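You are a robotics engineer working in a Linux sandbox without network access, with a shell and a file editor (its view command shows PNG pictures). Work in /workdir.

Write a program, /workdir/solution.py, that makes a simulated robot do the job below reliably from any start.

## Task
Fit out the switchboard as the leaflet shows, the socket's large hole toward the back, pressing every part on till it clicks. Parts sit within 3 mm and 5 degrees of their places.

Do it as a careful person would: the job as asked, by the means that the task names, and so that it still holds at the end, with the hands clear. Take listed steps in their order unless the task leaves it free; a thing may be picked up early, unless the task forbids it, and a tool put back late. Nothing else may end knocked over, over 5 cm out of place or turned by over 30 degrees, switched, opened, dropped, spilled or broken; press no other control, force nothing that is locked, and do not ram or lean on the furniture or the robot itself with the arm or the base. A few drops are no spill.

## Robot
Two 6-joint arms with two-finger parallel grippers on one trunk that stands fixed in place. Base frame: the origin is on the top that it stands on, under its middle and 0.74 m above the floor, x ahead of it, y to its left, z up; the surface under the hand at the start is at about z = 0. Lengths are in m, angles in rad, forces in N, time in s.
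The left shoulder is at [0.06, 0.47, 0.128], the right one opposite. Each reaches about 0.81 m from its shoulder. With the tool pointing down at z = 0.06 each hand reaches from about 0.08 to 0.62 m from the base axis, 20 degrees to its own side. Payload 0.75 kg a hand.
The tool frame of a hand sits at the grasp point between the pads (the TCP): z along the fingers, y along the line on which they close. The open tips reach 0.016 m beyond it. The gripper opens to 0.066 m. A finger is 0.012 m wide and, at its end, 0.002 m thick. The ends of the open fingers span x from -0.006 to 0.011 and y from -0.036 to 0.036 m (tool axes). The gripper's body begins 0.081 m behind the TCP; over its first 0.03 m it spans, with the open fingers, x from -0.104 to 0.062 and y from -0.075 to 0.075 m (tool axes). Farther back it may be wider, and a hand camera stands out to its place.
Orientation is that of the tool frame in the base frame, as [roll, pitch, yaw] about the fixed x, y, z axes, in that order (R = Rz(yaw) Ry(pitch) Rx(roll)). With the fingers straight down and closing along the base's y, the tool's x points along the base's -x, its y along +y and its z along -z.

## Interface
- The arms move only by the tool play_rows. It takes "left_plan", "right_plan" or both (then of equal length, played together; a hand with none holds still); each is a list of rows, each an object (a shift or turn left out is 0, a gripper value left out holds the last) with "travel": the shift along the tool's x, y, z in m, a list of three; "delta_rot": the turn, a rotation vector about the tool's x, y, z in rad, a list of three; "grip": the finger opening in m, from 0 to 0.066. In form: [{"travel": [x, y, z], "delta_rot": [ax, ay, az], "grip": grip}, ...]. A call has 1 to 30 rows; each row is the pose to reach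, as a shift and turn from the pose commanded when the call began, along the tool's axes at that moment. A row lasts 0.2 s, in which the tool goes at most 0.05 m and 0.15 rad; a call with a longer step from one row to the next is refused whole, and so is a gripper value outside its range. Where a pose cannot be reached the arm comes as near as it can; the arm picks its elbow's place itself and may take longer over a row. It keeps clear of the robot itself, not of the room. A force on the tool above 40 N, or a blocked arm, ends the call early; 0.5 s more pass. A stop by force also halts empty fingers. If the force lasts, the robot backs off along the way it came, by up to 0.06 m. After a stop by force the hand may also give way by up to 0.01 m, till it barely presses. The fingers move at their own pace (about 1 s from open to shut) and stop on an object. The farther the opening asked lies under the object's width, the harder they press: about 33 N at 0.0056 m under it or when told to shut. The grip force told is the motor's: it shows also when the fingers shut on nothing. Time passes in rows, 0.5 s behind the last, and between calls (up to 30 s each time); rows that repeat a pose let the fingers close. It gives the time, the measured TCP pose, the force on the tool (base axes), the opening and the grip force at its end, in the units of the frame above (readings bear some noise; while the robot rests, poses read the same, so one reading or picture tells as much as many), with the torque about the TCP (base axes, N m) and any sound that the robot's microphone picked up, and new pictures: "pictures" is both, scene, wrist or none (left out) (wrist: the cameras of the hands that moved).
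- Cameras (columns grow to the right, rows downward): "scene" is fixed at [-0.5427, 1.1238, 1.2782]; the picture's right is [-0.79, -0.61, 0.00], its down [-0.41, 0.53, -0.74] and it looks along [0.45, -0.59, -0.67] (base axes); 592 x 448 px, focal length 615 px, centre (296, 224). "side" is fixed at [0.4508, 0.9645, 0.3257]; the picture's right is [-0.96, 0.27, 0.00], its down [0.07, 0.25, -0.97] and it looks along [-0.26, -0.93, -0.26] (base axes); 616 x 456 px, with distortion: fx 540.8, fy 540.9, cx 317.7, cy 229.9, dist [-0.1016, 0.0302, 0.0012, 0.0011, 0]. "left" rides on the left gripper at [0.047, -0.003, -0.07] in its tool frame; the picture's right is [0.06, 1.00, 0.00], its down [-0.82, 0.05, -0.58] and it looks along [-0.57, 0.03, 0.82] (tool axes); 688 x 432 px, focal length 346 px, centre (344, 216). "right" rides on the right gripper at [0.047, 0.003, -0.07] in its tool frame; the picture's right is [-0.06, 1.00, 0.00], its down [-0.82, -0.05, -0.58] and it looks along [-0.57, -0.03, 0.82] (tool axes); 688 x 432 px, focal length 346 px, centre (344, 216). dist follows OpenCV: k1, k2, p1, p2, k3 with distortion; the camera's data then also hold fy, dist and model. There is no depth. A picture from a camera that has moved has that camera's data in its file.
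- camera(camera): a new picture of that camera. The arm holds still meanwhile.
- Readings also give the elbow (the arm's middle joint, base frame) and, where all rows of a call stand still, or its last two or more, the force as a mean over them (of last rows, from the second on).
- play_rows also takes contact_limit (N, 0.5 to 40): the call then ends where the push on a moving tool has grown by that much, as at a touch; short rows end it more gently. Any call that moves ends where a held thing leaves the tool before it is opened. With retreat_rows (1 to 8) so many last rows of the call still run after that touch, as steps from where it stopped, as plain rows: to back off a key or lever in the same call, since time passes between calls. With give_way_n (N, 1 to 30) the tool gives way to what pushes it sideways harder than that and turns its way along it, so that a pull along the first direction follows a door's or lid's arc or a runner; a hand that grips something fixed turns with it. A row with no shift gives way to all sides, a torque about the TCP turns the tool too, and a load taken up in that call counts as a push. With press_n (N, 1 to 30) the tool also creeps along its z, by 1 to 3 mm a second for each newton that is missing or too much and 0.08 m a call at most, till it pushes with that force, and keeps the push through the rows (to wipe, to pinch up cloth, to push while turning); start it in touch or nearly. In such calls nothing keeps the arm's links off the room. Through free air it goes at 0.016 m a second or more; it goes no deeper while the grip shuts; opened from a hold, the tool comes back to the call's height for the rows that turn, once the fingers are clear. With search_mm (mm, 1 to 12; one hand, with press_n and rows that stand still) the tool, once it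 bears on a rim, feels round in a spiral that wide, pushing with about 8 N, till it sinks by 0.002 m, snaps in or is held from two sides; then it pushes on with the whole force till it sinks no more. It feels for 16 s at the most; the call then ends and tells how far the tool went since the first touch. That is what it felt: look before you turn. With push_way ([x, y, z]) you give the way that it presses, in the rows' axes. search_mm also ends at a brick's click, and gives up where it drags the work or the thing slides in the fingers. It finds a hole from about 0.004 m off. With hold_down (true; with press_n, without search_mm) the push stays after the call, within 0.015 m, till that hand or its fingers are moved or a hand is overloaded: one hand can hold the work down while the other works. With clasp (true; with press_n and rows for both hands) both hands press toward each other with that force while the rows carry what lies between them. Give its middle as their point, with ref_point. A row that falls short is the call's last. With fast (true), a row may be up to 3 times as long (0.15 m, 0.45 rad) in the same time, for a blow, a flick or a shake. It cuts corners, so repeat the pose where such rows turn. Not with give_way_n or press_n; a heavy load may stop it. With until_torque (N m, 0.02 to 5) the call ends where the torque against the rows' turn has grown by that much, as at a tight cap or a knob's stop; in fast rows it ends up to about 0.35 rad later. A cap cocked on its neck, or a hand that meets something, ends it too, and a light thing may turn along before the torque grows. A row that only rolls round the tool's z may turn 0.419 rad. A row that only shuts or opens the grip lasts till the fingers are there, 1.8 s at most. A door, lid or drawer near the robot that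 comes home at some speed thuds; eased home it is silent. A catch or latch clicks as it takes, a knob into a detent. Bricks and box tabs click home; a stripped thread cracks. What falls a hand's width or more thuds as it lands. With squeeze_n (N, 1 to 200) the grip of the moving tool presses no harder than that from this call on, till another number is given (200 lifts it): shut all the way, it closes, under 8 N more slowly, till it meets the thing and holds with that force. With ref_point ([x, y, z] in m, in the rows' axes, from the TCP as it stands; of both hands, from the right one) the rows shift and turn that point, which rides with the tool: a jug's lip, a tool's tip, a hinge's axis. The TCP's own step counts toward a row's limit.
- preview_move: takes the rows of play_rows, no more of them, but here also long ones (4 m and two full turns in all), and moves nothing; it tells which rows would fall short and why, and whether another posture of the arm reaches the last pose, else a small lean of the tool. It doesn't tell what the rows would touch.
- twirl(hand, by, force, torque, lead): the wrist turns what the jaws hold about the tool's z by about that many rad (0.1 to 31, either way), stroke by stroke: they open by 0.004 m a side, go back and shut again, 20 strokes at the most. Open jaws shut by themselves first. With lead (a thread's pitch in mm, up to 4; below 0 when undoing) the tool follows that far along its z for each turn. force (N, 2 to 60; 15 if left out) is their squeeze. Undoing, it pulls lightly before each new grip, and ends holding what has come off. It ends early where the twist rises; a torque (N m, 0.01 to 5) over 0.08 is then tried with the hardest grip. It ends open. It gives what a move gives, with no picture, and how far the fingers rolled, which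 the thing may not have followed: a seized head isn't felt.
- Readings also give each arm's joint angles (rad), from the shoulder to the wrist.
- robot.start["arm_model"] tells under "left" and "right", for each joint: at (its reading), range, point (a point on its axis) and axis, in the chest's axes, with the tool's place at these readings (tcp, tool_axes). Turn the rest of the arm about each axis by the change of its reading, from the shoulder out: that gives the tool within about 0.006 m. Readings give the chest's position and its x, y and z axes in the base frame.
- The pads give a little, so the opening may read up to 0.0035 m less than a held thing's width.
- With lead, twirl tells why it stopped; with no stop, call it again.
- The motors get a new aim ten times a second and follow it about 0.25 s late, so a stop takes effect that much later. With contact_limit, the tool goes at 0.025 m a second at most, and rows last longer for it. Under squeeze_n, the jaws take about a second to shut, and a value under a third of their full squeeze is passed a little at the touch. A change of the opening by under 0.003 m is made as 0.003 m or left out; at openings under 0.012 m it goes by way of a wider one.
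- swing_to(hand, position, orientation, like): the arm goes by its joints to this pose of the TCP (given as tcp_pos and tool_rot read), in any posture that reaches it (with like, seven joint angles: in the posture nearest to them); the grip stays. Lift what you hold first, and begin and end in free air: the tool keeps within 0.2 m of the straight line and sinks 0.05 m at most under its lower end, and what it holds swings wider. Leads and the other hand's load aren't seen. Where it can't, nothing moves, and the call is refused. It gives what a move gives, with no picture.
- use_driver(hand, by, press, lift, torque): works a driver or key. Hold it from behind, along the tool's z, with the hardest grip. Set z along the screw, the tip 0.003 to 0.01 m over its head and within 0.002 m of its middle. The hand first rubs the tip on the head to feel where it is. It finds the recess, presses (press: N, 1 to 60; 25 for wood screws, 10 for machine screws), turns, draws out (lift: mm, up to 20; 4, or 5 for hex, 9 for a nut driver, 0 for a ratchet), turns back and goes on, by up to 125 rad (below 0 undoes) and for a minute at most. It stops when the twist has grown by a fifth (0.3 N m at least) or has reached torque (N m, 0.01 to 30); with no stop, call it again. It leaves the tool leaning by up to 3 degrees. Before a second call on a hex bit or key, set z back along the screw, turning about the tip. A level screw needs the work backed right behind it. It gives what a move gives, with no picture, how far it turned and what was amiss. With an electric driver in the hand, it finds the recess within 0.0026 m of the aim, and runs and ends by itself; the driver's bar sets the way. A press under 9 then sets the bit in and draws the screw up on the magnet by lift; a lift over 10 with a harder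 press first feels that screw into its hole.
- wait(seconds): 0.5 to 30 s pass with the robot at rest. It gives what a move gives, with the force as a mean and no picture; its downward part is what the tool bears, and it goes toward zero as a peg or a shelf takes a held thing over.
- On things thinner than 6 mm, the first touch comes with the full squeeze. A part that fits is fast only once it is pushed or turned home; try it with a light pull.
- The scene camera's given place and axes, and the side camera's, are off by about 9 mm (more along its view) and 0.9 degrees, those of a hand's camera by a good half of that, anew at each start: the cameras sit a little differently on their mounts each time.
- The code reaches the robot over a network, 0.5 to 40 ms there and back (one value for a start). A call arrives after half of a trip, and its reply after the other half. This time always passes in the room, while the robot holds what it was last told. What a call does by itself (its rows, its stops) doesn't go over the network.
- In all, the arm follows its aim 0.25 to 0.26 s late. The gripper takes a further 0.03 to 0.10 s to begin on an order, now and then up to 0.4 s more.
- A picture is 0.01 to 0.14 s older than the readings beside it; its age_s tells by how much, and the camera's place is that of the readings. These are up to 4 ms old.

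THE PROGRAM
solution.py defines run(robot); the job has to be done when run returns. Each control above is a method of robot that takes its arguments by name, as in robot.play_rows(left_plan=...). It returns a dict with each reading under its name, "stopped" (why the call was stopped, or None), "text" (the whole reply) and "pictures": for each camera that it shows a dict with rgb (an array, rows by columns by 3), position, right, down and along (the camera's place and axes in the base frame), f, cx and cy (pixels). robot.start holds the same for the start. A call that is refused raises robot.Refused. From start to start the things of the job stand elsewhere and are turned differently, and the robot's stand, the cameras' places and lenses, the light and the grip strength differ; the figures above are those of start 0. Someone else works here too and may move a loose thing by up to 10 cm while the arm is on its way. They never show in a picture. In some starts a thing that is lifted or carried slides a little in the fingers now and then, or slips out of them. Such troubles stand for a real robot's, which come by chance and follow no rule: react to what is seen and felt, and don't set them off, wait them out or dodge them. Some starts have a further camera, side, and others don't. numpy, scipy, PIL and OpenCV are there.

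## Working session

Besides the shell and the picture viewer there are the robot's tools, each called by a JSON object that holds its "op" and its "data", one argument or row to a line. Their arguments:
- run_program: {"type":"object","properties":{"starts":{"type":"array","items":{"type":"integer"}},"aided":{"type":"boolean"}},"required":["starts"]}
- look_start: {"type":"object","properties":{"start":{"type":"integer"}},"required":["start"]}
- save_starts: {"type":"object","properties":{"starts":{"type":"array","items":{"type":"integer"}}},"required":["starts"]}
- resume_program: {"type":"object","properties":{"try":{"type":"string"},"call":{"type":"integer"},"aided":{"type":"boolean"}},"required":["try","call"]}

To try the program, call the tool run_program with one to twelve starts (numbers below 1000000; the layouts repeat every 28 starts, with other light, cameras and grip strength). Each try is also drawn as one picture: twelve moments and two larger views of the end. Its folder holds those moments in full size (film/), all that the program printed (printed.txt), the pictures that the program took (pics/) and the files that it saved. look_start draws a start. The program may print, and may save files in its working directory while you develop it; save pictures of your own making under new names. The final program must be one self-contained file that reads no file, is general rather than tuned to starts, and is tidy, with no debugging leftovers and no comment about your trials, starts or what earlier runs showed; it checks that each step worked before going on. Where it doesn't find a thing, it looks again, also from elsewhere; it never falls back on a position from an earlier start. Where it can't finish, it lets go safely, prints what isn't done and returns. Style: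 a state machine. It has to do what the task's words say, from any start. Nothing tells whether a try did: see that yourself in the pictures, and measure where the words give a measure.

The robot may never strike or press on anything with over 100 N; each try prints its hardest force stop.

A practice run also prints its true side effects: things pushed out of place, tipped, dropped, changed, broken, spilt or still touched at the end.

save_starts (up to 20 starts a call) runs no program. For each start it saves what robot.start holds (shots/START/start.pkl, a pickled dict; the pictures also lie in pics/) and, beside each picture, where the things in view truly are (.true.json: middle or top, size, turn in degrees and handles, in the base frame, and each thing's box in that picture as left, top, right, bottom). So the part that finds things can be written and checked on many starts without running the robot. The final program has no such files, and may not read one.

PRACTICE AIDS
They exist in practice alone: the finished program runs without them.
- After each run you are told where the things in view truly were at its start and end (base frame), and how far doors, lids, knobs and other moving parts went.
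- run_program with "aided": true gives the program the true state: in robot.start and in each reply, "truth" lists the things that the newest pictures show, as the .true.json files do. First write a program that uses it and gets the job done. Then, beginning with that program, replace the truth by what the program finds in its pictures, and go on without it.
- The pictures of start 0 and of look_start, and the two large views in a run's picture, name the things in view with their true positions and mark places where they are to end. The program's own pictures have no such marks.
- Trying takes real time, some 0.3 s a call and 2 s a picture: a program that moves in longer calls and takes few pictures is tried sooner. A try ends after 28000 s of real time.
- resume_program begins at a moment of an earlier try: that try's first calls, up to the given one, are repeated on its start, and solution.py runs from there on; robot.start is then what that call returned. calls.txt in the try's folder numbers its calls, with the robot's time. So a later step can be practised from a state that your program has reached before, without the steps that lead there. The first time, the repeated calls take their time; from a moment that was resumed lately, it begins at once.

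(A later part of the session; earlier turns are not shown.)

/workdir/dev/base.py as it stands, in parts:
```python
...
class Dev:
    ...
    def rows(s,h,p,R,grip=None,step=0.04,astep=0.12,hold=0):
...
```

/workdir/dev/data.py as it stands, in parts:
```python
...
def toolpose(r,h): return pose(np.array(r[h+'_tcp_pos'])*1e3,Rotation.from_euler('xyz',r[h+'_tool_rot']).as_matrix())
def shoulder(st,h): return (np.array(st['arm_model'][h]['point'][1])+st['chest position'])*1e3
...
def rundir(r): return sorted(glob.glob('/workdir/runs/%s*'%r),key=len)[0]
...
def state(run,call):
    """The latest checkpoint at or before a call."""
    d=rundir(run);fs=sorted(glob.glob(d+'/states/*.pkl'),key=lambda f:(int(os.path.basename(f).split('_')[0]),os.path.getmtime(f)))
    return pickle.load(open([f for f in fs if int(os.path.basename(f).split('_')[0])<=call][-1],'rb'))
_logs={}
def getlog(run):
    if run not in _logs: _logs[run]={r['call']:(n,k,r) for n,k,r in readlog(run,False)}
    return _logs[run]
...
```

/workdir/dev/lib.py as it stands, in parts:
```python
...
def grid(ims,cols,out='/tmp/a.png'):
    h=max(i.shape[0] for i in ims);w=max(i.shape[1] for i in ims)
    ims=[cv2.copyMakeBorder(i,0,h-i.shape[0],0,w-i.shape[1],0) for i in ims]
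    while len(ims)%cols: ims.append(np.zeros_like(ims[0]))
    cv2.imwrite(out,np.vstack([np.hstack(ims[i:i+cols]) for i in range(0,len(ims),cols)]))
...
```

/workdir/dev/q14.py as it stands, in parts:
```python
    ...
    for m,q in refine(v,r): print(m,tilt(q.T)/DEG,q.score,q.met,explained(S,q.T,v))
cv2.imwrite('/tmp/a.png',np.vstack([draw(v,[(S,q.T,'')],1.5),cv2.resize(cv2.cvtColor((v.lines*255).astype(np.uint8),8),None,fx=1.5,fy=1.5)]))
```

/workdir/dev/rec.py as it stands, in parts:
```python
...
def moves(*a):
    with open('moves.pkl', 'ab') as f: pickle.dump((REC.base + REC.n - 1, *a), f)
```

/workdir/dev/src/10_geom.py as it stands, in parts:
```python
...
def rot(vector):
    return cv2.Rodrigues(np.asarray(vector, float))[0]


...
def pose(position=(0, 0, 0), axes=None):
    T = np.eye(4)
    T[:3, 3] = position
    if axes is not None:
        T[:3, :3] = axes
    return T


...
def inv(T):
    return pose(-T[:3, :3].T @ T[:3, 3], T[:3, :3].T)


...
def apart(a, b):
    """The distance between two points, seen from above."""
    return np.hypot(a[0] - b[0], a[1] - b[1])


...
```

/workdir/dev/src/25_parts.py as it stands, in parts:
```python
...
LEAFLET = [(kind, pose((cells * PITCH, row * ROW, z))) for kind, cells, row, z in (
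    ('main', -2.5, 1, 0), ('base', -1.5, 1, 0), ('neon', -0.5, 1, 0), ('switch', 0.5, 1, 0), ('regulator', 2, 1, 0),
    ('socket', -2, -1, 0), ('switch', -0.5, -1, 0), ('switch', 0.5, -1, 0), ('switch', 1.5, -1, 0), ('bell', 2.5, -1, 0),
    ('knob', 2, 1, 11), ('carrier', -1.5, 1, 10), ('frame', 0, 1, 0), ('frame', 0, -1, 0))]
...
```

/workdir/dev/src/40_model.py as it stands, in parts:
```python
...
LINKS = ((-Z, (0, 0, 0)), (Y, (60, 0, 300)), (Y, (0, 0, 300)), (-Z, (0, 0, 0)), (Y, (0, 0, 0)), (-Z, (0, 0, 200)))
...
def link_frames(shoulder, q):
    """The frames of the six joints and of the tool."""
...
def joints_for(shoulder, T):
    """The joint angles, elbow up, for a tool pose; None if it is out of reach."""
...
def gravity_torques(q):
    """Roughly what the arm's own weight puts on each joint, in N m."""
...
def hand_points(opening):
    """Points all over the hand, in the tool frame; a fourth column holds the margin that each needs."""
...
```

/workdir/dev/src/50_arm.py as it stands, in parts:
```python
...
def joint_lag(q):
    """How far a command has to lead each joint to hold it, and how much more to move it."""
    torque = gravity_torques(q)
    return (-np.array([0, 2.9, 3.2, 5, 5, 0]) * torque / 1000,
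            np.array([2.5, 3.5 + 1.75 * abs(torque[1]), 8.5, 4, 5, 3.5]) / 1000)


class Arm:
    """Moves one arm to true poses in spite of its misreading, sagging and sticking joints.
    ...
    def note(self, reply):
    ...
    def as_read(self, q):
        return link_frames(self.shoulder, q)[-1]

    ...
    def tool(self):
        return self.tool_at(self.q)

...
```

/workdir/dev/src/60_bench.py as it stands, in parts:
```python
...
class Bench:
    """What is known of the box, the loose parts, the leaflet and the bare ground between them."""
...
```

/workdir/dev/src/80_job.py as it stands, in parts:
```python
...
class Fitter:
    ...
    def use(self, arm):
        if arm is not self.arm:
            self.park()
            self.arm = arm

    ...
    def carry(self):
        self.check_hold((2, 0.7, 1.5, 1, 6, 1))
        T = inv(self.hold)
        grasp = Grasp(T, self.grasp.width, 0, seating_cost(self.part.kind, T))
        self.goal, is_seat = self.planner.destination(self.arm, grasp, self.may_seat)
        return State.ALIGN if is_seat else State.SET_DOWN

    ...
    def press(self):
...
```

```bash
cd /workdir/dev; cat > c3.py <<'E'
from data import *
from data import _logs
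def jac(sh,q):
    F=link_frames(sh,q);ax=np.array([T[:3,:3]@a for T,(a,_) in zip(F,LINKS)]);at=np.array([T[:3,3] for T in F])/1e3
    return np.c_[np.cross(ax,at[6]-at[:6]),ax]
for run in sys.argv[1:]:
    L=getlog(run);rows={'left':[],'right':[]}
    f=open(rundir(run)+'/moves.pkl','rb');st=L[min(L)][2]
    while True:
        try: c,h,q0,a0,path,aims,q=pickle.load(f)
        except EOFError: break
        r=L[c][2];sh=shoulder(st,h)
        if r['stopped']: continue
        tau=jac(sh,q)@np.r_[r[h+'_wrist_force'],r[h+'_moment']]
        rows[h].append(np.r_[aims[-1]-q,tau,gravity_torques(q)])
    for h in rows:
        A=np.array(rows[h])
        if len(A)<30: continue
        s=''
        for j in range(6):
            M=np.c_[A[:,6+j],A[:,12+j],np.ones(len(A))];y=A[:,j]*1e3
            k=np.ones(len(A),bool)
            for _ in range(3):
                x=np.linalg.lstsq(M[k],y[k],rcond=None)[0];e=y-M@x;k=abs(e)<3*e[k].std()
            s+=' | %.1f %.1f %.1f sd %.1f/%.1f'%(*x,e[k].std(),y.std())
        print(run,h[0],len(A),s)
    _logs.clear()
E
python3 c3.py 016_start2 018_start8 018_start15 018_start1 018_start10
```

```text
016_start2 l 219  | -2.8 0.0 -1.0 sd 2.4/2.5 | -5.0 -2.1 -4.3 sd 9.5/13.3 | -4.5 -7.2 12.6 sd 4.6/9.1 | -4.7 -18.3 0.9 sd 2.9/3.2 | -0.3 -13.4 -0.3 sd 4.8/5.3 | -9.6 0.0 -0.9 sd 3.9/3.9
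016_start2 r 174  | -1.0 0.0 0.2 sd 2.3/2.4 | -5.6 -0.9 -10.1 sd 10.6/13.4 | -4.2 -4.5 5.0 sd 4.2/7.2 | -6.9 -11.1 -1.0 sd 3.2/3.4 | 0.6 -10.5 -0.8 sd 4.7/4.9 | -15.8 -0.0 0.2 sd 4.2/4.2
018_start8 l 127  | -0.5 0.0 0.5 sd 2.9/2.9 | -5.2 -1.7 -5.0 sd 9.5/12.8 | -4.3 -2.5 0.1 sd 4.3/8.6 | -3.7 -18.1 -0.1 sd 3.3/4.0 | 0.0 -16.5 -2.1 sd 4.9/5.7 | -73.1 0.0 -0.3 sd 3.5/5.2
018_start8 r 112  | 0.5 0.0 -0.1 sd 3.0/3.1 | -5.4 -2.1 -2.5 sd 10.4/12.8 | -5.0 -2.3 1.1 sd 4.6/9.1 | 0.7 -16.6 -0.0 sd 3.4/4.2 | 0.1 -14.7 -3.2 sd 5.3/5.6 | -33.0 -0.0 0.7 sd 4.2/4.3
018_start15 l 765  | -3.2 0.0 -0.3 sd 2.5/2.7 | -5.0 -2.8 0.4 sd 9.2/13.9 | -4.0 -4.3 4.5 sd 4.4/7.8 | -4.7 -13.9 0.5 sd 3.6/4.0 | -1.1 -1.3 -0.1 sd 4.7/5.0 | -38.1 0.0 -0.2 sd 4.6/5.0
018_start15 r 149  | -1.5 0.0 0.9 sd 2.5/2.6 | -5.9 -1.2 -7.4 sd 9.6/12.9 | -4.7 -2.8 1.0 sd 4.5/8.4 | -3.8 -14.0 -0.3 sd 3.3/3.6 | -0.7 -5.3 -1.4 sd 5.1/5.3 | -19.7 -0.0 1.0 sd 4.1/4.1
018_start1 l 137  | -2.4 0.0 -0.5 sd 3.0/3.1 | -5.2 -1.9 -2.6 sd 8.5/12.4 | -5.4 -4.2 3.7 sd 4.8/9.9 | -0.0 -19.3 0.3 sd 4.1/4.7 | -0.5 -8.0 -1.3 sd 5.3/5.9 | -10.7 0.0 -0.3 sd 5.1/5.1
018_start1 r 167  | -0.7 0.0 0.1 sd 3.1/3.1 | -5.9 -1.1 -6.2 sd 10.0/11.3 | -4.0 -4.3 5.4 sd 4.9/7.6 | -4.1 -22.7 0.1 sd 3.0/4.0 | -0.3 -18.2 -1.9 sd 4.3/4.6 | -25.1 0.0 0.4 sd 3.8/4.0
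018_start10 l 190  | -1.7 0.0 -0.8 sd 2.6/2.8 | -5.3 -1.9 -4.3 sd 9.5/12.3 | -4.8 -3.4 2.2 sd 5.3/9.7 | -4.4 -13.4 0.2 sd 3.3/3.7 | 0.2 -9.4 -1.3 sd 5.3/6.0 | -35.8 0.0 -0.3 sd 4.3/4.9
018_start10 r 123  | -4.2 0.0 -0.1 sd 3.6/3.9 | -4.1 -0.6 -9.1 sd 10.0/11.7 | -4.5 -2.8 0.7 sd 4.9/8.7 | -0.1 -18.7 -0.8 sd 3.7/4.3 | -0.6 -9.1 -1.3 sd 4.5/5.3 | -17.3 0.0 0.6 sd 4.5/4.8
```

```bash
cd /workdir/dev; cat > c4.py <<'E'
from data import *
from data import _logs
import re
def jac(sh,q):
    F=link_frames(sh,q);ax=np.array([T[:3,:3]@a for T,(a,_) in zip(F,LINKS)]);at=np.array([T[:3,3] for T in F])/1e3
    return np.c_[np.cross(ax,at[6]-at[:6]),ax]
out=[]
for run in sys.argv[1:]:
    L=getlog(run);f=open(rundir(run)+'/moves.pkl','rb');st=L[min(L)][2];M={}
    while True:
        try: m=pickle.load(f);M[m[0]]=m
        except EOFError: break
    notes=open(rundir(run)+'/notes.txt').read()
    for c in [int(x) for x in re.findall(r'\[(\d+)\] == PRESS',notes)]:
        s=state(run,c);a=Arm.__new__(Arm);vars(a).update(s['arms'][s['arm']]);h=a.name;aim=a.aim;seq=[]
        b=Bench([x['shoulder'] for x in s['arms']]);vars(b).update(s['bench'])
        seat=carry(b.box,LEAFLET[s['f']['step']][1][:3,3])
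        pc=[int(x) for x in re.findall(r'\[(\d+)\]    push',notes)]
        k=c
        while True:
            r=L[k][2];a.note(r);seq.append(dict(q=a.q,aim=aim,W=np.r_[r[h+'_wrist_force'],r[h+'_moment']],off=(a.tool@s['f']['hold'])[:3,3]-seat,snap=bool(r.get('heard')),J=jac(a.shoulder,a.q),g=gravity_torques(a.q),tool=a.tool))
            k+=1
            if k not in pc and not(k==c+1 and k+1 in pc): break
            row=L[k][1][h+'_plan'][-1];aim=joints_for(a.shoulder,a.as_read(aim)@pose(np.array(row['travel'])*1e3,rot(row['delta_rot'])))
        out.append((run,c,s['part']['kind'],h,seq))
    _logs.clear()
pickle.dump(out,open('/tmp/press.pkl','wb'))
E
python3 c4.py 016_start2 017_start2 018_start{4,8,15,21,1,10}
cat > c5.py <<'E'
from data import *
import matplotlib; matplotlib.use('Agg'); import matplotlib.pyplot as P
D=pickle.load(open('/tmp/press.pkl','rb'));print(len(D))
f,ax=P.subplots(2,3,figsize=(15,9));ax=ax.ravel()
for run,c,k,h,seq in D:
    y=np.array([s['aim']-s['q']-joint_lag(s['q'])[0] for s in seq])*1e3;t=np.array([s['J']@s['W'] for s in seq])
    for j in range(6): ax[j].plot(t[:,j],y[:,j],'.-',lw=.3,ms=3)
P.tight_layout();P.savefig('/tmp/a.png',dpi=80)
E
python3 c5.py
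```

```text
Traceback (most recent call last):
  File "/workdir/dev/c5.py", line 2, in <module>
    import matplotlib; matplotlib.use('Agg'); import matplotlib.pyplot as P
    ^^^^^^^^^^^^^^^^^
ModuleNotFoundError: No module named 'matplotlib'
```

```bash
cd /workdir/dev; cat > plot.py <<'E'
import numpy as np,cv2
def plot(series,title='',n=(480,380),lines=True):
    im=np.full((n[1],n[0],3),255,np.uint8);A=np.vstack([np.c_[x,y] for x,y in series]);lo,hi=A.min(0),A.max(0);hi=hi+1e-9
    f=lambda p:((np.asarray(p)-lo)/(hi-lo)*(n[0]-60,-(n[1]-50))+(45,n[1]-25)).round().astype(np.int32)
    for d in (0,1):
        st=10**np.floor(np.log10((hi[d]-lo[d])/3));st*=(1,2,5)[int((hi[d]-lo[d])/st>10)+int((hi[d]-lo[d])/st>20)]
        for v in np.arange(np.ceil(lo[d]/st)*st,hi[d],st):
            a,b=lo.copy(),hi.copy();a[d]=b[d]=v;cv2.line(im,tuple(f(a)),tuple(f(b)),(225,225,225) if abs(v)>1e-9 else (120,120,120));cv2.putText(im,'%g'%round(v,6),tuple(f(a)+((-8,16),(-40,4))[d]),0,.4,(0,0,0))
    r=np.random.default_rng(1)
    for x,y in series:
        c=tuple(int(v) for v in r.integers(0,200,3));p=f(np.c_[x,y])
        if lines: cv2.polylines(im,[p],False,c,1,cv2.LINE_AA)
        for q in p: cv2.circle(im,tuple(q),2,c,-1)
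    cv2.putText(im,title,(50,14),0,.5,(0,0,0));return im
E
cat > c5.py <<'E'
from data import *
from plot import plot
D=pickle.load(open('/tmp/press.pkl','rb'));print(len(D));S=[[] for _ in range(6)]
for run,c,k,h,seq in D:
    y=np.array([s['aim']-s['q']-joint_lag(s['q'])[0] for s in seq])*1e3;t=np.array([s['J']@s['W'] for s in seq])
    for j in range(6): S[j].append((t[:,j],y[:,j]))
grid([plot(s,'q%d'%(j+1)) for j,s in enumerate(S)],3)
E
python3 c5.py
```

```text
56
```

View /tmp/a.png

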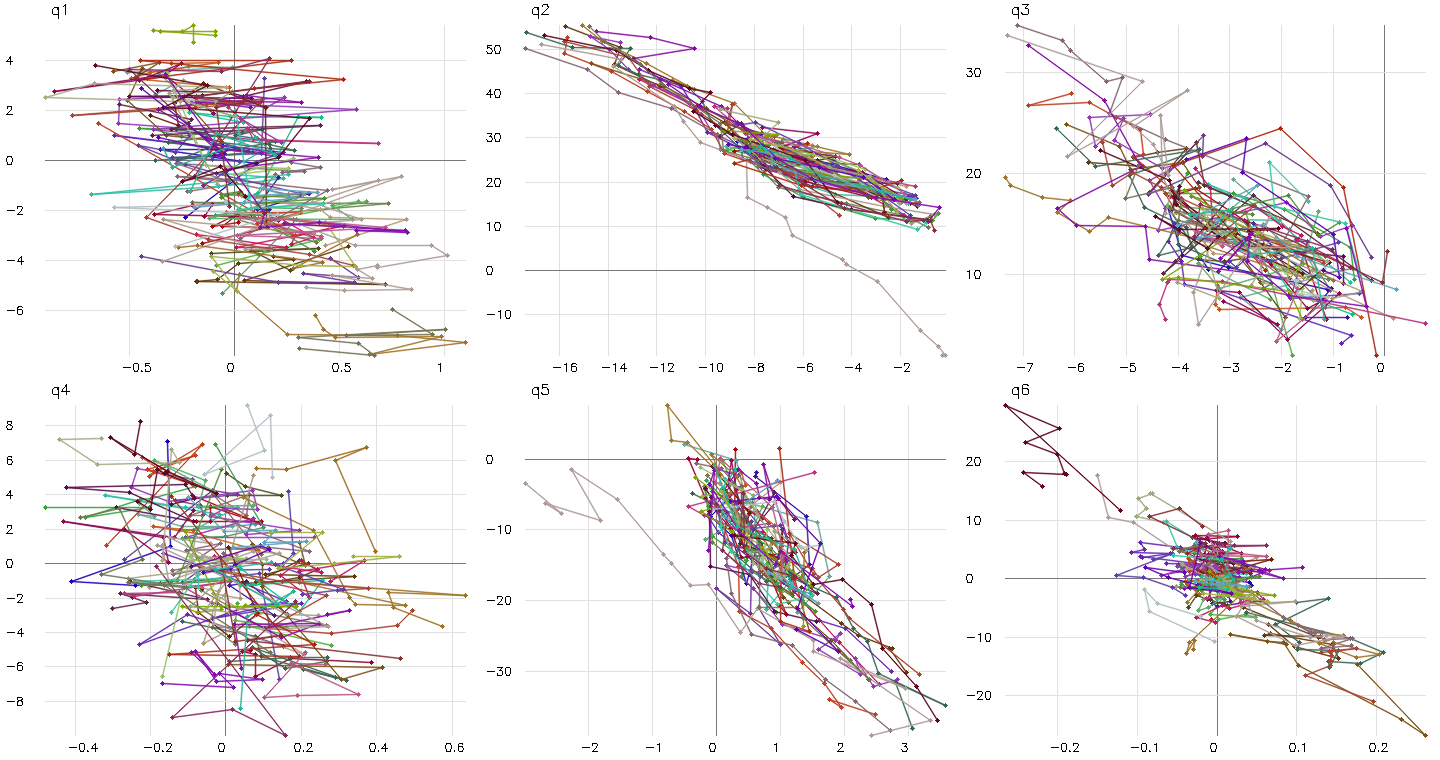

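```bash
cd /workdir/runs; grep -hE "peck|push|heard|== PRESS|seated|hold|box" 016_start2/notes.txt | tail -62 | cut -c1-150 | head -30; echo; cat 017_start2/notes.txt | cut -c1-150 | head -90
```

```text
[523]    push [-0.1  0.1  4.1] strain 14.1 [-2.4 -6.2 11.5]
[524]    push [-0.1  0.1  3.6] strain 16.6 [-2.2 -5.6 15.2]
[525]    heard snap
[525]    push [-0.3  0.1 -0.6] strain 15.3 [-1.1 -4.4 15.3]
[531]    box [ 0.1  0.2  0.3 -0.  -0.2 -0. ] 0.88
[531]    seated [ 0.1  0.5 -1.3 -0.1  0.1  0.2] 0.92 | true bell [5.3 0.1 0.2] t0
[575]    hold [-1.  -0.  -1.8  0.2  1.2  0.1] 0.99
[577]    hold [-0.1  0.   0.2 -0.1  0.4 -0. ] 0.96
[577]    box [-0.4 -0.1  0.5  0.3  0.1 -0. ] 0.89
[579]    hold [ 0.   0.   0.  -0.1  0.1  0. ] 0.96
[579]    box [ 0.4  0.1  0.5  0.4  0.  -0.1] 0.85
[582]    peck [0. 0.] [0.3 0.1 2.7] from [-1.2 -1.5  7.8 -0.1  0.2  0.1] [-0.7 -0.9  3.3]
[582] == PRESS 10 knob right t=1058 wall=949
[583]    push [ 0.2 -0.1  0.4] strain 10.2 [-1.7 -0.8  4.7]
[584]    push [ 0.2 -0.2 -0.3] strain 12.5 [-1.1 -0.1 11.9]
[585]    push [ 0.2 -0.2 -0.4] strain 15.4 [-2.3 -3.3 15.3]
[586]    heard snap
[586]    push [ 0.4 -0.3 -1.4] strain 17.4 [-3.9 -5.  17.7]
[592]    box [-0.1 -0.1  0.6  0.2  0.   0.1] 0.90
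[592]    seated [-0.2 -0.  -1.1 -0.  -0.9  0. ] 0.96 | true knob [ 5.6 -0.5 -1.1] t0
[604]    hold [ 0.1 -0.1 -1.  -0.1 -1.2 -0. ] 0.98
[607]    hold [ 0.1 -0.  -0.3 -0.  -0.3 -0. ] 0.96
[607]    box [-0.4 -0.   0.6 -0.1  0.  -0. ] 0.77
[609]    hold [0.  0.  0.2 0.1 0.7 0.2] 0.96
[609]    box [ 0.4 -0.3  0.5 -0.   0.7  0.2] 0.83
[612]    peck [ 0. -0.] [0.4 0.5 6.3] from [0.1 0.1 9.6 0.1 0.2 0.2] [-0.3  0.5  9.8]
[615]    hold [-0.1  0.1  0.2 -0.1  0.5 -0.1] 0.87
[615]    box [-0.1  0.4  0.9 -0.1  0.7 -0. ] 0.81
[618]    peck [-0.2  0.2] [0.7 0.  6.4] from [ 0.4  0.2  9.8  0.  -0.1 -0. ] [-0.2  1.4  9.1]
[621]    hold [-0.   0.   0.  -0.2  0.1 -0.1] 0.83

[604] == ALIGN 11 carrier left t=1090 wall=801
[607]    hold [ 0.1 -0.  -0.2 -0.  -0.2 -0.1] 0.96
[607]    box [-0.2 -0.   0.5 -0.2 -0.  -0. ] 0.78
[607] == INSERT 11 carrier left t=0 wall=809
[609]    hold [ 0.  -0.   0.   0.   0.2  0.1] 0.93
[609]    box [ 0.  -0.3  0.7 -0.   0.6  0.1] 0.84
[612]    peck [ 0. -0.] [0.  0.2 6.7] from [-0.2  0.3  9.8 -0.   0.   0.1] [-0.2  0.7  7.8]
[612] == PRESS 11 carrier left t=1104 wall=818
[613]    push [0.3 0.5 5.6] strain 16.0 [-1.8  1.4 11.8]
[614]    push [0.3 0.6 4.7] strain 18.2 [-2.2  3.4 14.9]
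[615]    heard snap
[615]    push [0.4 0.4 1.1] strain 17.6 [-2.2  2.7 16.2]
[619] == VERIFY 11 carrier left t=1112 wall=825
[621]    box [ 0.   0.5  0.7 -0.5  0.2  0.1] 0.82
[621]    seated [ 0.5 -0.3  1.2 -0.2  0.2 -0. ] 0.99 | true carrier [ 7.3 -0.8 -0.3] t1
[621] == CHOOSE 11 carrier left t=0 wall=827
[621] == INSPECT 12 frame left t=0 wall=827
[625]    refine frame ['0.93/0', '0.93/0']
[625]    close frame [ 346.4 -282.7    9.4] tilt 0 share 0.36 met 0.93 | true frame [ 3.6 -0.3  1.6] t0
[625]    plan cost 3.7 (here 0.6, direct 3.7)
[625] == PICK 12 frame right t=0 wall=833
[627]    second look [-0.1  1.3  0.4 -0.   0.1 -0.1] 0.86
[630]    at grasp [-0.2 -1.5 -1.7 -0.5  0.1  0.1] 66.0
[631]    width 56.7 58.0
[632] == CARRY 12 frame right t=1135 wall=840
[633]    hold [-0.5 -0.   0.1  0.2 -0.1  0.1] 0.93
[633] == ALIGN 12 frame right t=0 wall=841
[636]    hold [-0.  -0.   0.   0.1  0.  -0. ] 0.90
[636]    box [-0.4 -0.6  0.3  0.2  0.6 -0.2] 0.83
[636] == INSERT 12 frame right t=0 wall=850
[638]    hold [-0.   0.  -0.   0.1  0.   0. ] 0.93
[638]    box [ 0.1  0.1  0.8  0.3  1.1 -0.2] 0.80
[641]    peck [-0.  0.] [0.9 0.4 3.6] from [ 0.3 -1.2  9.9 -0.2  0.3 -0.2] [0.2 1.1 2.8]
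[641] == PRESS 12 frame right t=1152 wall=856
[642]    push [0.8 0.3 1.1] strain 10.4 [-0.5 -0.7  3.5]
[643]    push [0.7 0.4 0.6] strain 12.9 [ 0.5  0.4 10.2]
[644]    push [0.7 0.4 0.2] strain 15.5 [-0.7 -0.5 13.4]
[645]    push [0.7 0.4 0. ] strain 18.3 [-1.2 -2.6 16. ]
[646]    push [ 0.6  0.5 -0.1] strain 21.2 [-2.4 -4.7 19.3]
[647]    push [ 0.6  0.6 -0.1] strain 24.1 [-4.4 -5.4 20.5]
[648]    push [ 0.5  0.6 -0.2] strain 27.0 [-4.3 -7.6 22. ]
[649]    heard snap
[649]    push [ 1.2  0.3 -0.9] strain 29.3 [ -6.9 -11.6  25.4]
[653] == VERIFY 12 frame right t=1164 wall=869
[655]    box [-0.1  0.   0.4  0.2  0.2  0.2] 0.82
[655]    seated [ 0.1  0.1 -0.5 -0.4 -0.1 -0.1] 0.95 | true frame [ 6.3 -0.3  0.3] t0
[655] == CHOOSE 12 frame right t=0 wall=870
[655] == INSPECT 13 frame right t=0 wall=870
[659]    refine frame ['0.90/1', '0.89/1']
[659]    close frame [342.6 297.8   9.7] tilt 1 share 0.44 met 0.89 | true frame [ 7.4 -0.8  1.3] t0
[659]    plan cost 3.4 (here 0.7, direct 3.4)
[659] == PICK 13 frame left t=0 wall=876
[661]    second look [-0.  -0.9  0.  -0.2  0.5 -0.1] 0.75
[664]    at grasp [-0.1  0.6 -1.2  0.2 -0.  -0.2] 66.0
[665]    width 56.7 58.0
[666] == CARRY 13 frame left t=1188 wall=883
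[667]    hold [-0.7  0.   0.   0.1  0.2 -0.2] 0.91
[667] == ALIGN 13 frame left t=0 wall=883
[669]    hold [-0.1  0.   0.1 -0.1  0.  -0. ] 0.87
[669]    box [0.1 0.  0.6 0.  0.3 0. ] 0.88
[669] == INSERT 13 frame left t=0 wall=889
[671]    hold [-0.1  0.  -0.  -0.1  0.1 -0. ] 0.91
[671]    box [-0.1 -0.4  0.8  0.2 -0.6  0.2] 0.79
[674]    peck [-0. -0.] [ 0.8 -0.1  4.3] from [-1.   0.  12.3  0.   0.1 -0.1] [ 0.3 -1.8  2.5]
[674] == PRESS 13 frame left t=1201 wall=895
[675]    push [ 0.6 -0.1  1.4] strain 9.8 [ 0.8 -2.3  2.9]
[676]    push [ 0.8 -0.   0.3] strain 11.7 [ 1.4 -1.4  6.5]
[677]    push [1.2 0.  0.1] strain 14.5 [ 0.8 -0.8 12.5]
[678]    push [ 1.7  0.5 -0.4] strain 17.1 [ 0.1  0.2 15.9]
[679]    heard snap
[679]    push [ 1.2  0.  -1.2] strain 19.3 [-1.3  4.3 16.7]
[683] == VERIFY 13 frame left t=1210 wall=906
[685]    box [ 0.2  0.2  0.7  0.   0.6 -0.2] 0.75
[685]    seated [ 0.1 -0.2 -0.1  0.7 -0.4 -0.3] 0.90 | true frame [ 5.8  0.4 -0.6] t0
[685] == CHOOSE 13 frame left t=0 wall=908
[685] == FINISH 13 frame left t=0 wall=908
```

```bash
cd /workdir/runs; grep -h -A4 "STOP" 0{15,16,17,18}*/notes.txt | grep -vE "^\[|^--" | cut -c1-260 | sed -E 's/[-0-9.]+/N/g' | sort | uniq -c | sort -rn | head; grep -h "STOP" 018*/notes.txt | cut -c1-250 | head -20; cd ../dev; cat > c6.py <<'E'
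from data import *
from data import _logs
R=[]
for run in ['016_start2','018_start4','018_start8','018_start15','018_start21','018_start1','018_start10']:
    L=getlog(run);f=open(rundir(run)+'/moves.pkl','rb');st=L[min(L)][2]
    while True:
        try: c,h,q0,a0,path,aims,q=pickle.load(f)
        except EOFError: break
        sh=shoulder(st,h)
        for a in aims[-1:]:
            T=link_frames(sh,a)[-1];P=carry(T,hand_points(66)[:,:3]);d=np.hypot(P[:,0]-sh[0],P[:,1]-sh[1])
            R.append((d.min(),a[2],a[1],a[4],apart(T[:,3],sh),T[2,3],run,c))
    _logs.clear()
for r in sorted(R)[:14]: print(np.array(r[:6]),r[6:])
print()
for r in sorted(R,key=lambda r:-r[1])[:10]: print(np.array(r[:6]),r[6:])
E
python3 c6.py
```

```text
     26 left_wrist_force: [N, N, N]
     26 left_tool_rot: [N, N, N]
     26 left_tcp_pos: [N, N, N]
     26 left_moment: [N, N, N]
[254]    STOP None t: 482.9
[261]    STOP None t: 503.2
[268]    STOP None t: 523.6
[275]    STOP None t: 544.1
[282]    STOP None t: 564.8
[289]    STOP None t: 585.5
[296]    STOP None t: 605.8
[303]    STOP None t: 626.5
[310]    STOP None t: 647.0
[317]    STOP None t: 667.6
[324]    STOP None t: 687.5
[331]    STOP None t: 707.6
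[338]    STOP None t: 727.7
[153]    STOP stopped in row 2 (left hand): the force on the tool passed its limit at 43 N (the readings are from after the stop); the commanded pose is now the measured one t: 302.4
[159]    STOP stopped in row 13 (left hand): the force on the tool passed its limit at 40 N (the readings are from after the stop); the commanded pose is now the measured one t: 316.9
[165]    STOP stopped in row 10 (left hand): the force on the tool passed its limit at 46 N (the readings are from after the stop); the commanded pose is now the measured one t: 324.7
[171]    STOP stopped in row 9 (left hand): the force on the tool passed its limit at 48 N (the readings are from after the stop); the commanded pose is now the measured one t: 332.5
[176]    STOP stopped in row 4 (left hand): the force on the tool passed its limit at 44 N (the readings are from after the stop); the commanded pose is now the measured one t: 338.3
[182]    STOP stopped in row 8 (left hand): the force on the tool passed its limit at 43 N (the readings are from after the stop); the commanded pose is now the measured one t: 345.6
[188]    STOP stopped in row 9 (left hand): the force on the tool passed its limit at 47 N (the readings are from after the stop); the commanded pose is now the measured one t: 353.1
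[ 95.54   2.74  -0.54   0.63 233.89  74.38] ('018_start8', 70)
[100.34   2.78  -0.32   0.4  234.28  23.36] ('018_start8', 74)
[100.82   2.75  -0.39   0.47 234.99  39.63] ('018_start8', 73)
[101.73   2.65  -0.54   0.64 245.12  89.25] ('018_start8', 76)
[103.19   2.53  -0.39   1.21 177.22  84.01] ('018_start1', 279)
[103.79   2.58  -0.23   1.08 152.22  34.31] ('018_start10', 315)
[103.96   2.55  -0.28   1.16 152.25  50.39] ('018_start10', 314)
[104.18   2.49  -0.37   1.29 153.85  82.13] ('018_start10', 311)
[104.26   2.53  -0.31   1.2  152.84  59.7 ] ('018_start10', 313)
[104.28   2.72  -0.43   0.51 241.06  53.57] ('018_start8', 72)
[104.77   2.55  -0.2    1.15 145.26  36.98] ('018_start15', 320)
[105.12   2.64  -0.3    0.84 179.47  24.99] ('018_start1', 343)
[105.15   2.52  -0.25   1.22 145.62  52.84] ('018_start15', 319)
[105.28   2.47  -0.33   1.35 146.83  83.84] ('018_start15', 316)

[100.34   2.78  -0.32   0.4  234.28  23.36] ('018_start8', 74)
[100.82   2.75  -0.39   0.47 234.99  39.63] ('018_start8', 73)
[ 95.54   2.74  -0.54   0.63 233.89  74.38] ('018_start8', 70)
[104.28   2.72  -0.43   0.51 241.06  53.57] ('018_start8', 72)
[101.73   2.65  -0.54   0.64 245.12  89.25] ('018_start8', 76)
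[105.12   2.64  -0.3    0.84 179.47  24.99] ('018_start1', 343)
[105.71   2.61  -0.35   0.92 179.87  41.01] ('018_start1', 342)
[105.83   2.59  -0.38   0.96 180.12  50.06] ('018_start1', 341)
[106.93   2.59  -0.21   0.97 177.47  26.89] ('018_start15', 73)
[119.5    2.58  -0.19   0.95 173.98  21.95] ('018_start15', 402)
```

```bash
cd /workdir/dev; cat > c7.py <<'E'
from data import *
L=getlog('018_start21');n,k,r=L[254];print(r['text'][-900:]);s=state('018_start21',254);a=Arm.__new__(Arm);vars(a).update(s['arms'][1]);
for c in (252,253,254):
    if L[c][0]=='play_rows': print(c,len(L[c][1]['right_plan']))
a.note(r);T=a.as_read(a.q);sh=a.shoulder;print(a.q,T[:3,3]-sh,T[:3,:3])
P=carry(T,hand_points(66)[:,:3]);d=np.hypot(P[:,0]-sh[0],P[:,1]-sh[1]);i=d.argmin();print(d[i],P[i],hand_points(66)[i])
E
python3 c7.py; grep -n -B12 "^\[254\]" ../runs/018_start21/notes.txt | head -30 | cut -c1-200
```

```text
p_pos: [0.3285, 0.4334, 0.2367]
left_tool_rot: [3.135, -0.044, 3.135]
left_wrist_force: [1.3, -0.1, -0.6]
left_moment: [0.02, 0.0, 0.0]
left_opening: 0.0658
left_gripper_force: 0.2
left_joint angles: [0.136, -0.262, 0.0, 1.822, 0.0, 1.627, 0.129]
left_elbow: [0.0401, 0.4729, 0.4331]
right_tcp_pos: [0.1655, -0.3642, 0.0764]
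right_tool_rot: [-3.119, 0.6, 1.686]
right_wrist_force: [-0.2, -0.2, 2.5]
right_moment: [-0.13, 0.07, -0.07]
right_opening: 0.0658
right_gripper_force: 0.1
right_joint angles: [1.152, -0.168, 0.0, 2.435, -0.274, 1.422, 2.731]
right_elbow: [0.0639, -0.4619, 0.4341]
right hand out of reach, approached as far as the arm can: row 4 (row 4: the arm would meet the robot's body; short by 0.006 m and 0.017 rad)
right joints allow a turn about the tool's z of: [0.175, 0.0]
chest position: [-0.0001, -0.0001, 0.1282]
chest axes: [[1.0, 0.0, 0.0], [0.0, 1.0, 0.0], [0.0, 0.0, 1.0]]
253 30
254 5
[-1.15 -0.17  2.44  0.27  1.42 -2.73] [105.6 105.9 -51.8] [[-0.09  0.99  0.04]
 [ 0.82  0.1  -0.56]
 [-0.56 -0.02 -0.83]]
108.94700394689478 [ 143.68 -400.45  215.16] [-106.  -28.  -95.   12.]
175-[240]    push [-0.2  0.3  4.2] strain 16.3 [-0.8 -1.3 11.5]
176-[241]    push [-0.2  0.2  3.3] strain 18.4 [-2.  -1.1 15.3]
177-[242]    push [-0.2  0.2  2.8] strain 20.9 [-3.4 -2.7 17.6]
178-[243]    heard snap
179-[243]    push [-0.3  0.3 -0.6] strain 20.5 [-2.1 -2.7 15.8]
180-[247] == VERIFY 3 switch right t=464 wall=407
181-[249]    box [ 0.  -0.1  0.2  0.2 -0.2 -0.1] 0.89
182-[249]    seated [ 0.1  0.  -1.7 -0.1  0.   0.2] 0.71 | true switch [-7.2  3.5 -0.2] t1 y-90
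183-[249] == CHOOSE 3 switch right t=0 wall=409
184-[249] == INSPECT 4 regulator right t=0 wall=409
185-[252]    examine regulator t56 3158 0.46; regulator t51 4469 0.49; regulator t0 14992 0.96;
186-[252]    close regulator [ 185.6 -407.4   18.1] tilt 0 share 0.85 met 0.96 | true regulator [-4.6  2.4 -0.1] t0 y-97
187:[254]    STOP None t: 482.9
188-left_tcp_pos: [0.3285, 0.4334, 0.2367]
189-left_tool_rot: [3.135, -0.044, 3.135]
190-left_wrist_force: [1.3, -0.1, -0.6]
191-left_moment: [0.02, 0.0, 0.0]
192-left_opening: 0.0658
193-left_gripper_force: 0.2
194-left_joint angles: [0.136, -0.262, 0.0, 1.822, 0.0, 1.627, 0.129]
195-left_elbow: [0.0401, 0.4729, 0.4331]
196-right_tcp_pos: [0.1655, -0.3642, 0.0764]
197-right_tool_rot: [-3.119, 0.6, 1.686]
198-right_wrist_force: [-0
199:[254] TROUBLE the right arm was stopped
200:[254] == RECOVER 4 regulator right t=483 wall=419
```

```bash
cd /workdir/dev; cat > c6.py <<'E'
from data import *
from data import _logs
R=[]
def dist(q):
    F=link_frames((0,0,0),q);P=carry(inv(F[1])@F[-1],hand_points(66)[:,:3]);d=np.hypot(P[:,0],P[:,1]);i=d.argmin()
    h=carry(inv(F[1])@F[-1],np.array([-106,0,-122.]))
    return d[i],P[i,2],*hand_points(66)[i,:3],np.hypot(h[0],h[1])
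print(np.array(dist([-1.15,-0.17,2.44,0.27,1.42,-2.73])))
for run in ['016_start2','018_start4','018_start8','018_start15','018_start21','018_start1','018_start10']:
    L=getlog(run);f=open(rundir(run)+'/moves.pkl','rb');st=L[min(L)][2]
    while True:
        try: c,h,q0,a0,path,aims,q=pickle.load(f)
        except EOFError: break
        R.append(min((*dist(a),a[2],run,c) for a in aims))
    _logs.clear()
for r in sorted(R)[:24]: print(np.array(r[:7]),r[7:])
E
python3 c6.py
```

```text
[102.35 -82.49  -1.6  -35.4   16.8  154.79]
[ 87.64 -72.92 -24.    75.   -60.   199.87   2.64] ('018_start1', 343)
[ 89.73 -62.57 -24.    75.   -60.   203.15   2.61] ('018_start1', 342)
[ 91.46 -56.57 -24.    75.   -60.   204.87   2.59] ('018_start1', 341)
[ 93.72 -66.44 -24.    75.   -60.   205.48   2.61] ('018_start1', 345)
[ 95.94 -44.29 -24.    75.   -60.   209.59   2.56] ('018_start1', 339)
[  96.29 -111.46    7.5    35.4    16.8   273.47    2.51] ('018_start15', 319)
[  96.6  -108.31    7.5    35.4    16.8   274.26    2.51] ('018_start15', 318)
[ 96.89 -59.14 -24.   -75.   -60.   169.56   2.59] ('018_start15', 73)
[  96.91 -118.1     7.5    35.4    16.8   272.85    2.53] ('018_start15', 320)
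[ 97.21 -93.41   7.5   35.4   16.8  276.86   2.47] ('018_start15', 316)
[  97.35 -119.61    7.5    35.4    16.8   273.18    2.53] ('018_start10', 313)
[  97.61  -57.01   24.    -75.   -105.    238.37    2.74] ('018_start8', 70)
[  97.66 -125.72    7.5    35.4    16.8   272.25    2.55] ('018_start10', 314)
[  98.23 -129.36    7.5    35.4    16.8   271.87    2.56] ('018_start10', 315)
[ 98.27 -48.76 -24.   -75.   -60.   173.79   2.56] ('018_start15', 72)
[  98.78 -105.22    7.5    35.4    16.8   276.87    2.49] ('018_start10', 311)
[ 99.12 -36.78  24.   -75.   -60.   219.3    2.53] ('018_start1', 279)
[ 99.69 -42.78 -24.   -75.   -60.   176.63   2.54] ('018_start15', 71)
[101.02 -87.91   7.5   35.4   16.8  277.93   2.44] ('018_start21', 293)
[102.83 -88.41   7.5   35.4   16.8  282.48   2.44] ('018_start15', 322)
[103.38 -50.67 -24.   -75.   -60.   176.45   2.55] ('018_start15', 75)
[103.47 -86.98   7.5  -35.4   16.8  282.41   2.43] ('018_start21', 265)
[103.92 -29.33  64.    25.   -72.   276.46   2.56] ('018_start10', 316)
[104.15 -87.58   7.5   35.4   16.8  281.97   2.43] ('018_start21', 328)
```

```bash
cd /workdir/dev; cat > c6.py <<'E'
from data import *
from data import _logs
R=[]
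def dist(q):
    F=link_frames((0,0,0),q);h=carry(inv(F[1])@F[-1],np.array([-106,0,-122.]));w=carry(F[-1],np.array([-106,0,-122.]))
    return np.hypot(h[0],h[1]),h[2],np.hypot(*w[:2]),w[2]
print(np.array(dist([-1.15,-0.17,2.44,0.27,1.42,-2.73])))
for run in ['016_start2','018_start4','018_start8','018_start15','018_start21','018_start1','018_start10']:
    L=getlog(run);f=open(rundir(run)+'/moves.pkl','rb');st=L[min(L)][2]
    while True:
        try: c,h,q0,a0,path,aims,q=pickle.load(f)
        except EOFError: break
        R.append(min((*dist(a),*a,run,c) for a in aims))
    if '21' in run:
        for c in (261,268,275): 
            r=L[c][2];print(c,r['text'][r['text'].find('right hand out'):][:150],np.array(dist(joints_for(shoulder(st,'right'),toolpose(r,'right')))))
    _logs.clear()
for r in sorted(R)[:12]: print(np.array(r[:10]),r[10:])
for r in sorted(R,key=lambda r:r[2])[:12]: print(np.array(r[:10]),r[10:])
E
python3 c6.py
```

```text
[154.79  85.52 140.02 108.03]
261 right hand out of reach, approached as far as the arm can: row 5 (row 5: the arm would meet the robot's body; short by 0.006 m and 0.017 rad)
right jo [157.85  94.   149.75 106.43]
268 right hand out of reach, approached as far as the arm can: row 5 (row 5: the arm would meet the robot's body; short by 0.005 m and 0.017 rad)
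right jo [157.89  93.41 150.82 104.45]
275 right hand out of reach, approached as far as the arm can: row 5 (row 5: the arm would meet the robot's body; short by 0.005 m and 0.017 rad)
right jo [157.11  92.24 149.76 103.75]
[156.82  90.87 140.07 115.02  -1.24  -0.18   2.41   0.25   1.45  -2.76] ('018_start15', 313)
[161.09  91.95 142.19 119.1   -1.15  -0.2    2.41   0.27   1.45  -2.72] ('018_start21', 311)
[161.13  92.22 142.76 118.68  -1.16  -0.19   2.41   0.27   1.45  -2.73] ('018_start21', 332)
[161.45  91.41 142.66 118.62  -1.15  -0.2    2.41   0.28   1.45  -2.72] ('018_start21', 304)
[161.82  92.63 143.3  119.29  -1.16  -0.19   2.41   0.27   1.46  -2.72] ('018_start21', 297)
[162.14  92.98 143.08 120.27  -1.15  -0.2    2.41   0.27   1.46  -2.72] ('018_start21', 255)
[162.29  92.94 142.99 120.54  -1.15  -0.2    2.41   0.27   1.46  -2.72] ('018_start21', 325)
[162.34  98.68 151.55 114.57  -1.19  -0.11   2.39   0.29   1.48  -2.77] ('018_start21', 290)
[162.99  98.78 151.71 115.37  -1.18  -0.11   2.39   0.3    1.48  -2.77] ('018_start21', 276)
[163.08  93.41 144.21 120.52  -1.15  -0.19   2.4    0.27   1.46  -2.71] ('018_start21', 318)
[163.13  99.6  152.   115.89  -1.19  -0.11   2.39   0.29   1.49  -2.77] ('018_start21', 283)
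[163.74  99.99 152.73 116.11  -1.19  -0.11   2.38   0.29   1.49  -2.77] ('018_start21', 269)
[156.82  90.87 140.07 115.02  -1.24  -0.18   2.41   0.25   1.45  -2.76] ('018_start15', 313)
[161.09  91.95 142.19 119.1   -1.15  -0.2    2.41   0.27   1.45  -2.72] ('018_start21', 311)
[161.45  91.41 142.66 118.62  -1.15  -0.2    2.41   0.28   1.45  -2.72] ('018_start21', 304)
[161.13  92.22 142.76 118.68  -1.16  -0.19   2.41   0.27   1.45  -2.73] ('018_start21', 332)
[162.29  92.94 142.99 120.54  -1.15  -0.2    2.41   0.27   1.46  -2.72] ('018_start21', 325)
[162.14  92.98 143.08 120.27  -1.15  -0.2    2.41   0.27   1.46  -2.72] ('018_start21', 255)
[161.82  92.63 143.3  119.29  -1.16  -0.19   2.41   0.27   1.46  -2.72] ('018_start21', 297)
[163.08  93.41 144.21 120.52  -1.15  -0.19   2.4    0.27   1.46  -2.71] ('018_start21', 318)
[164.24  94.86 144.4  122.97  -1.15  -0.2    2.4    0.28   1.47  -2.71] ('018_start21', 339)
[185.55 115.32 148.81 159.95  -1.13  -0.29   2.33   0.26   1.6   -2.59] ('018_start21', 300)
[186.27 115.9  149.55 160.52  -1.13  -0.29   2.33   0.26   1.61  -2.59] ('018_start21', 314)
[186.68 115.02 150.   159.93  -1.12  -0.3    2.33   0.26   1.6   -2.58] ('018_start21', 258)
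```

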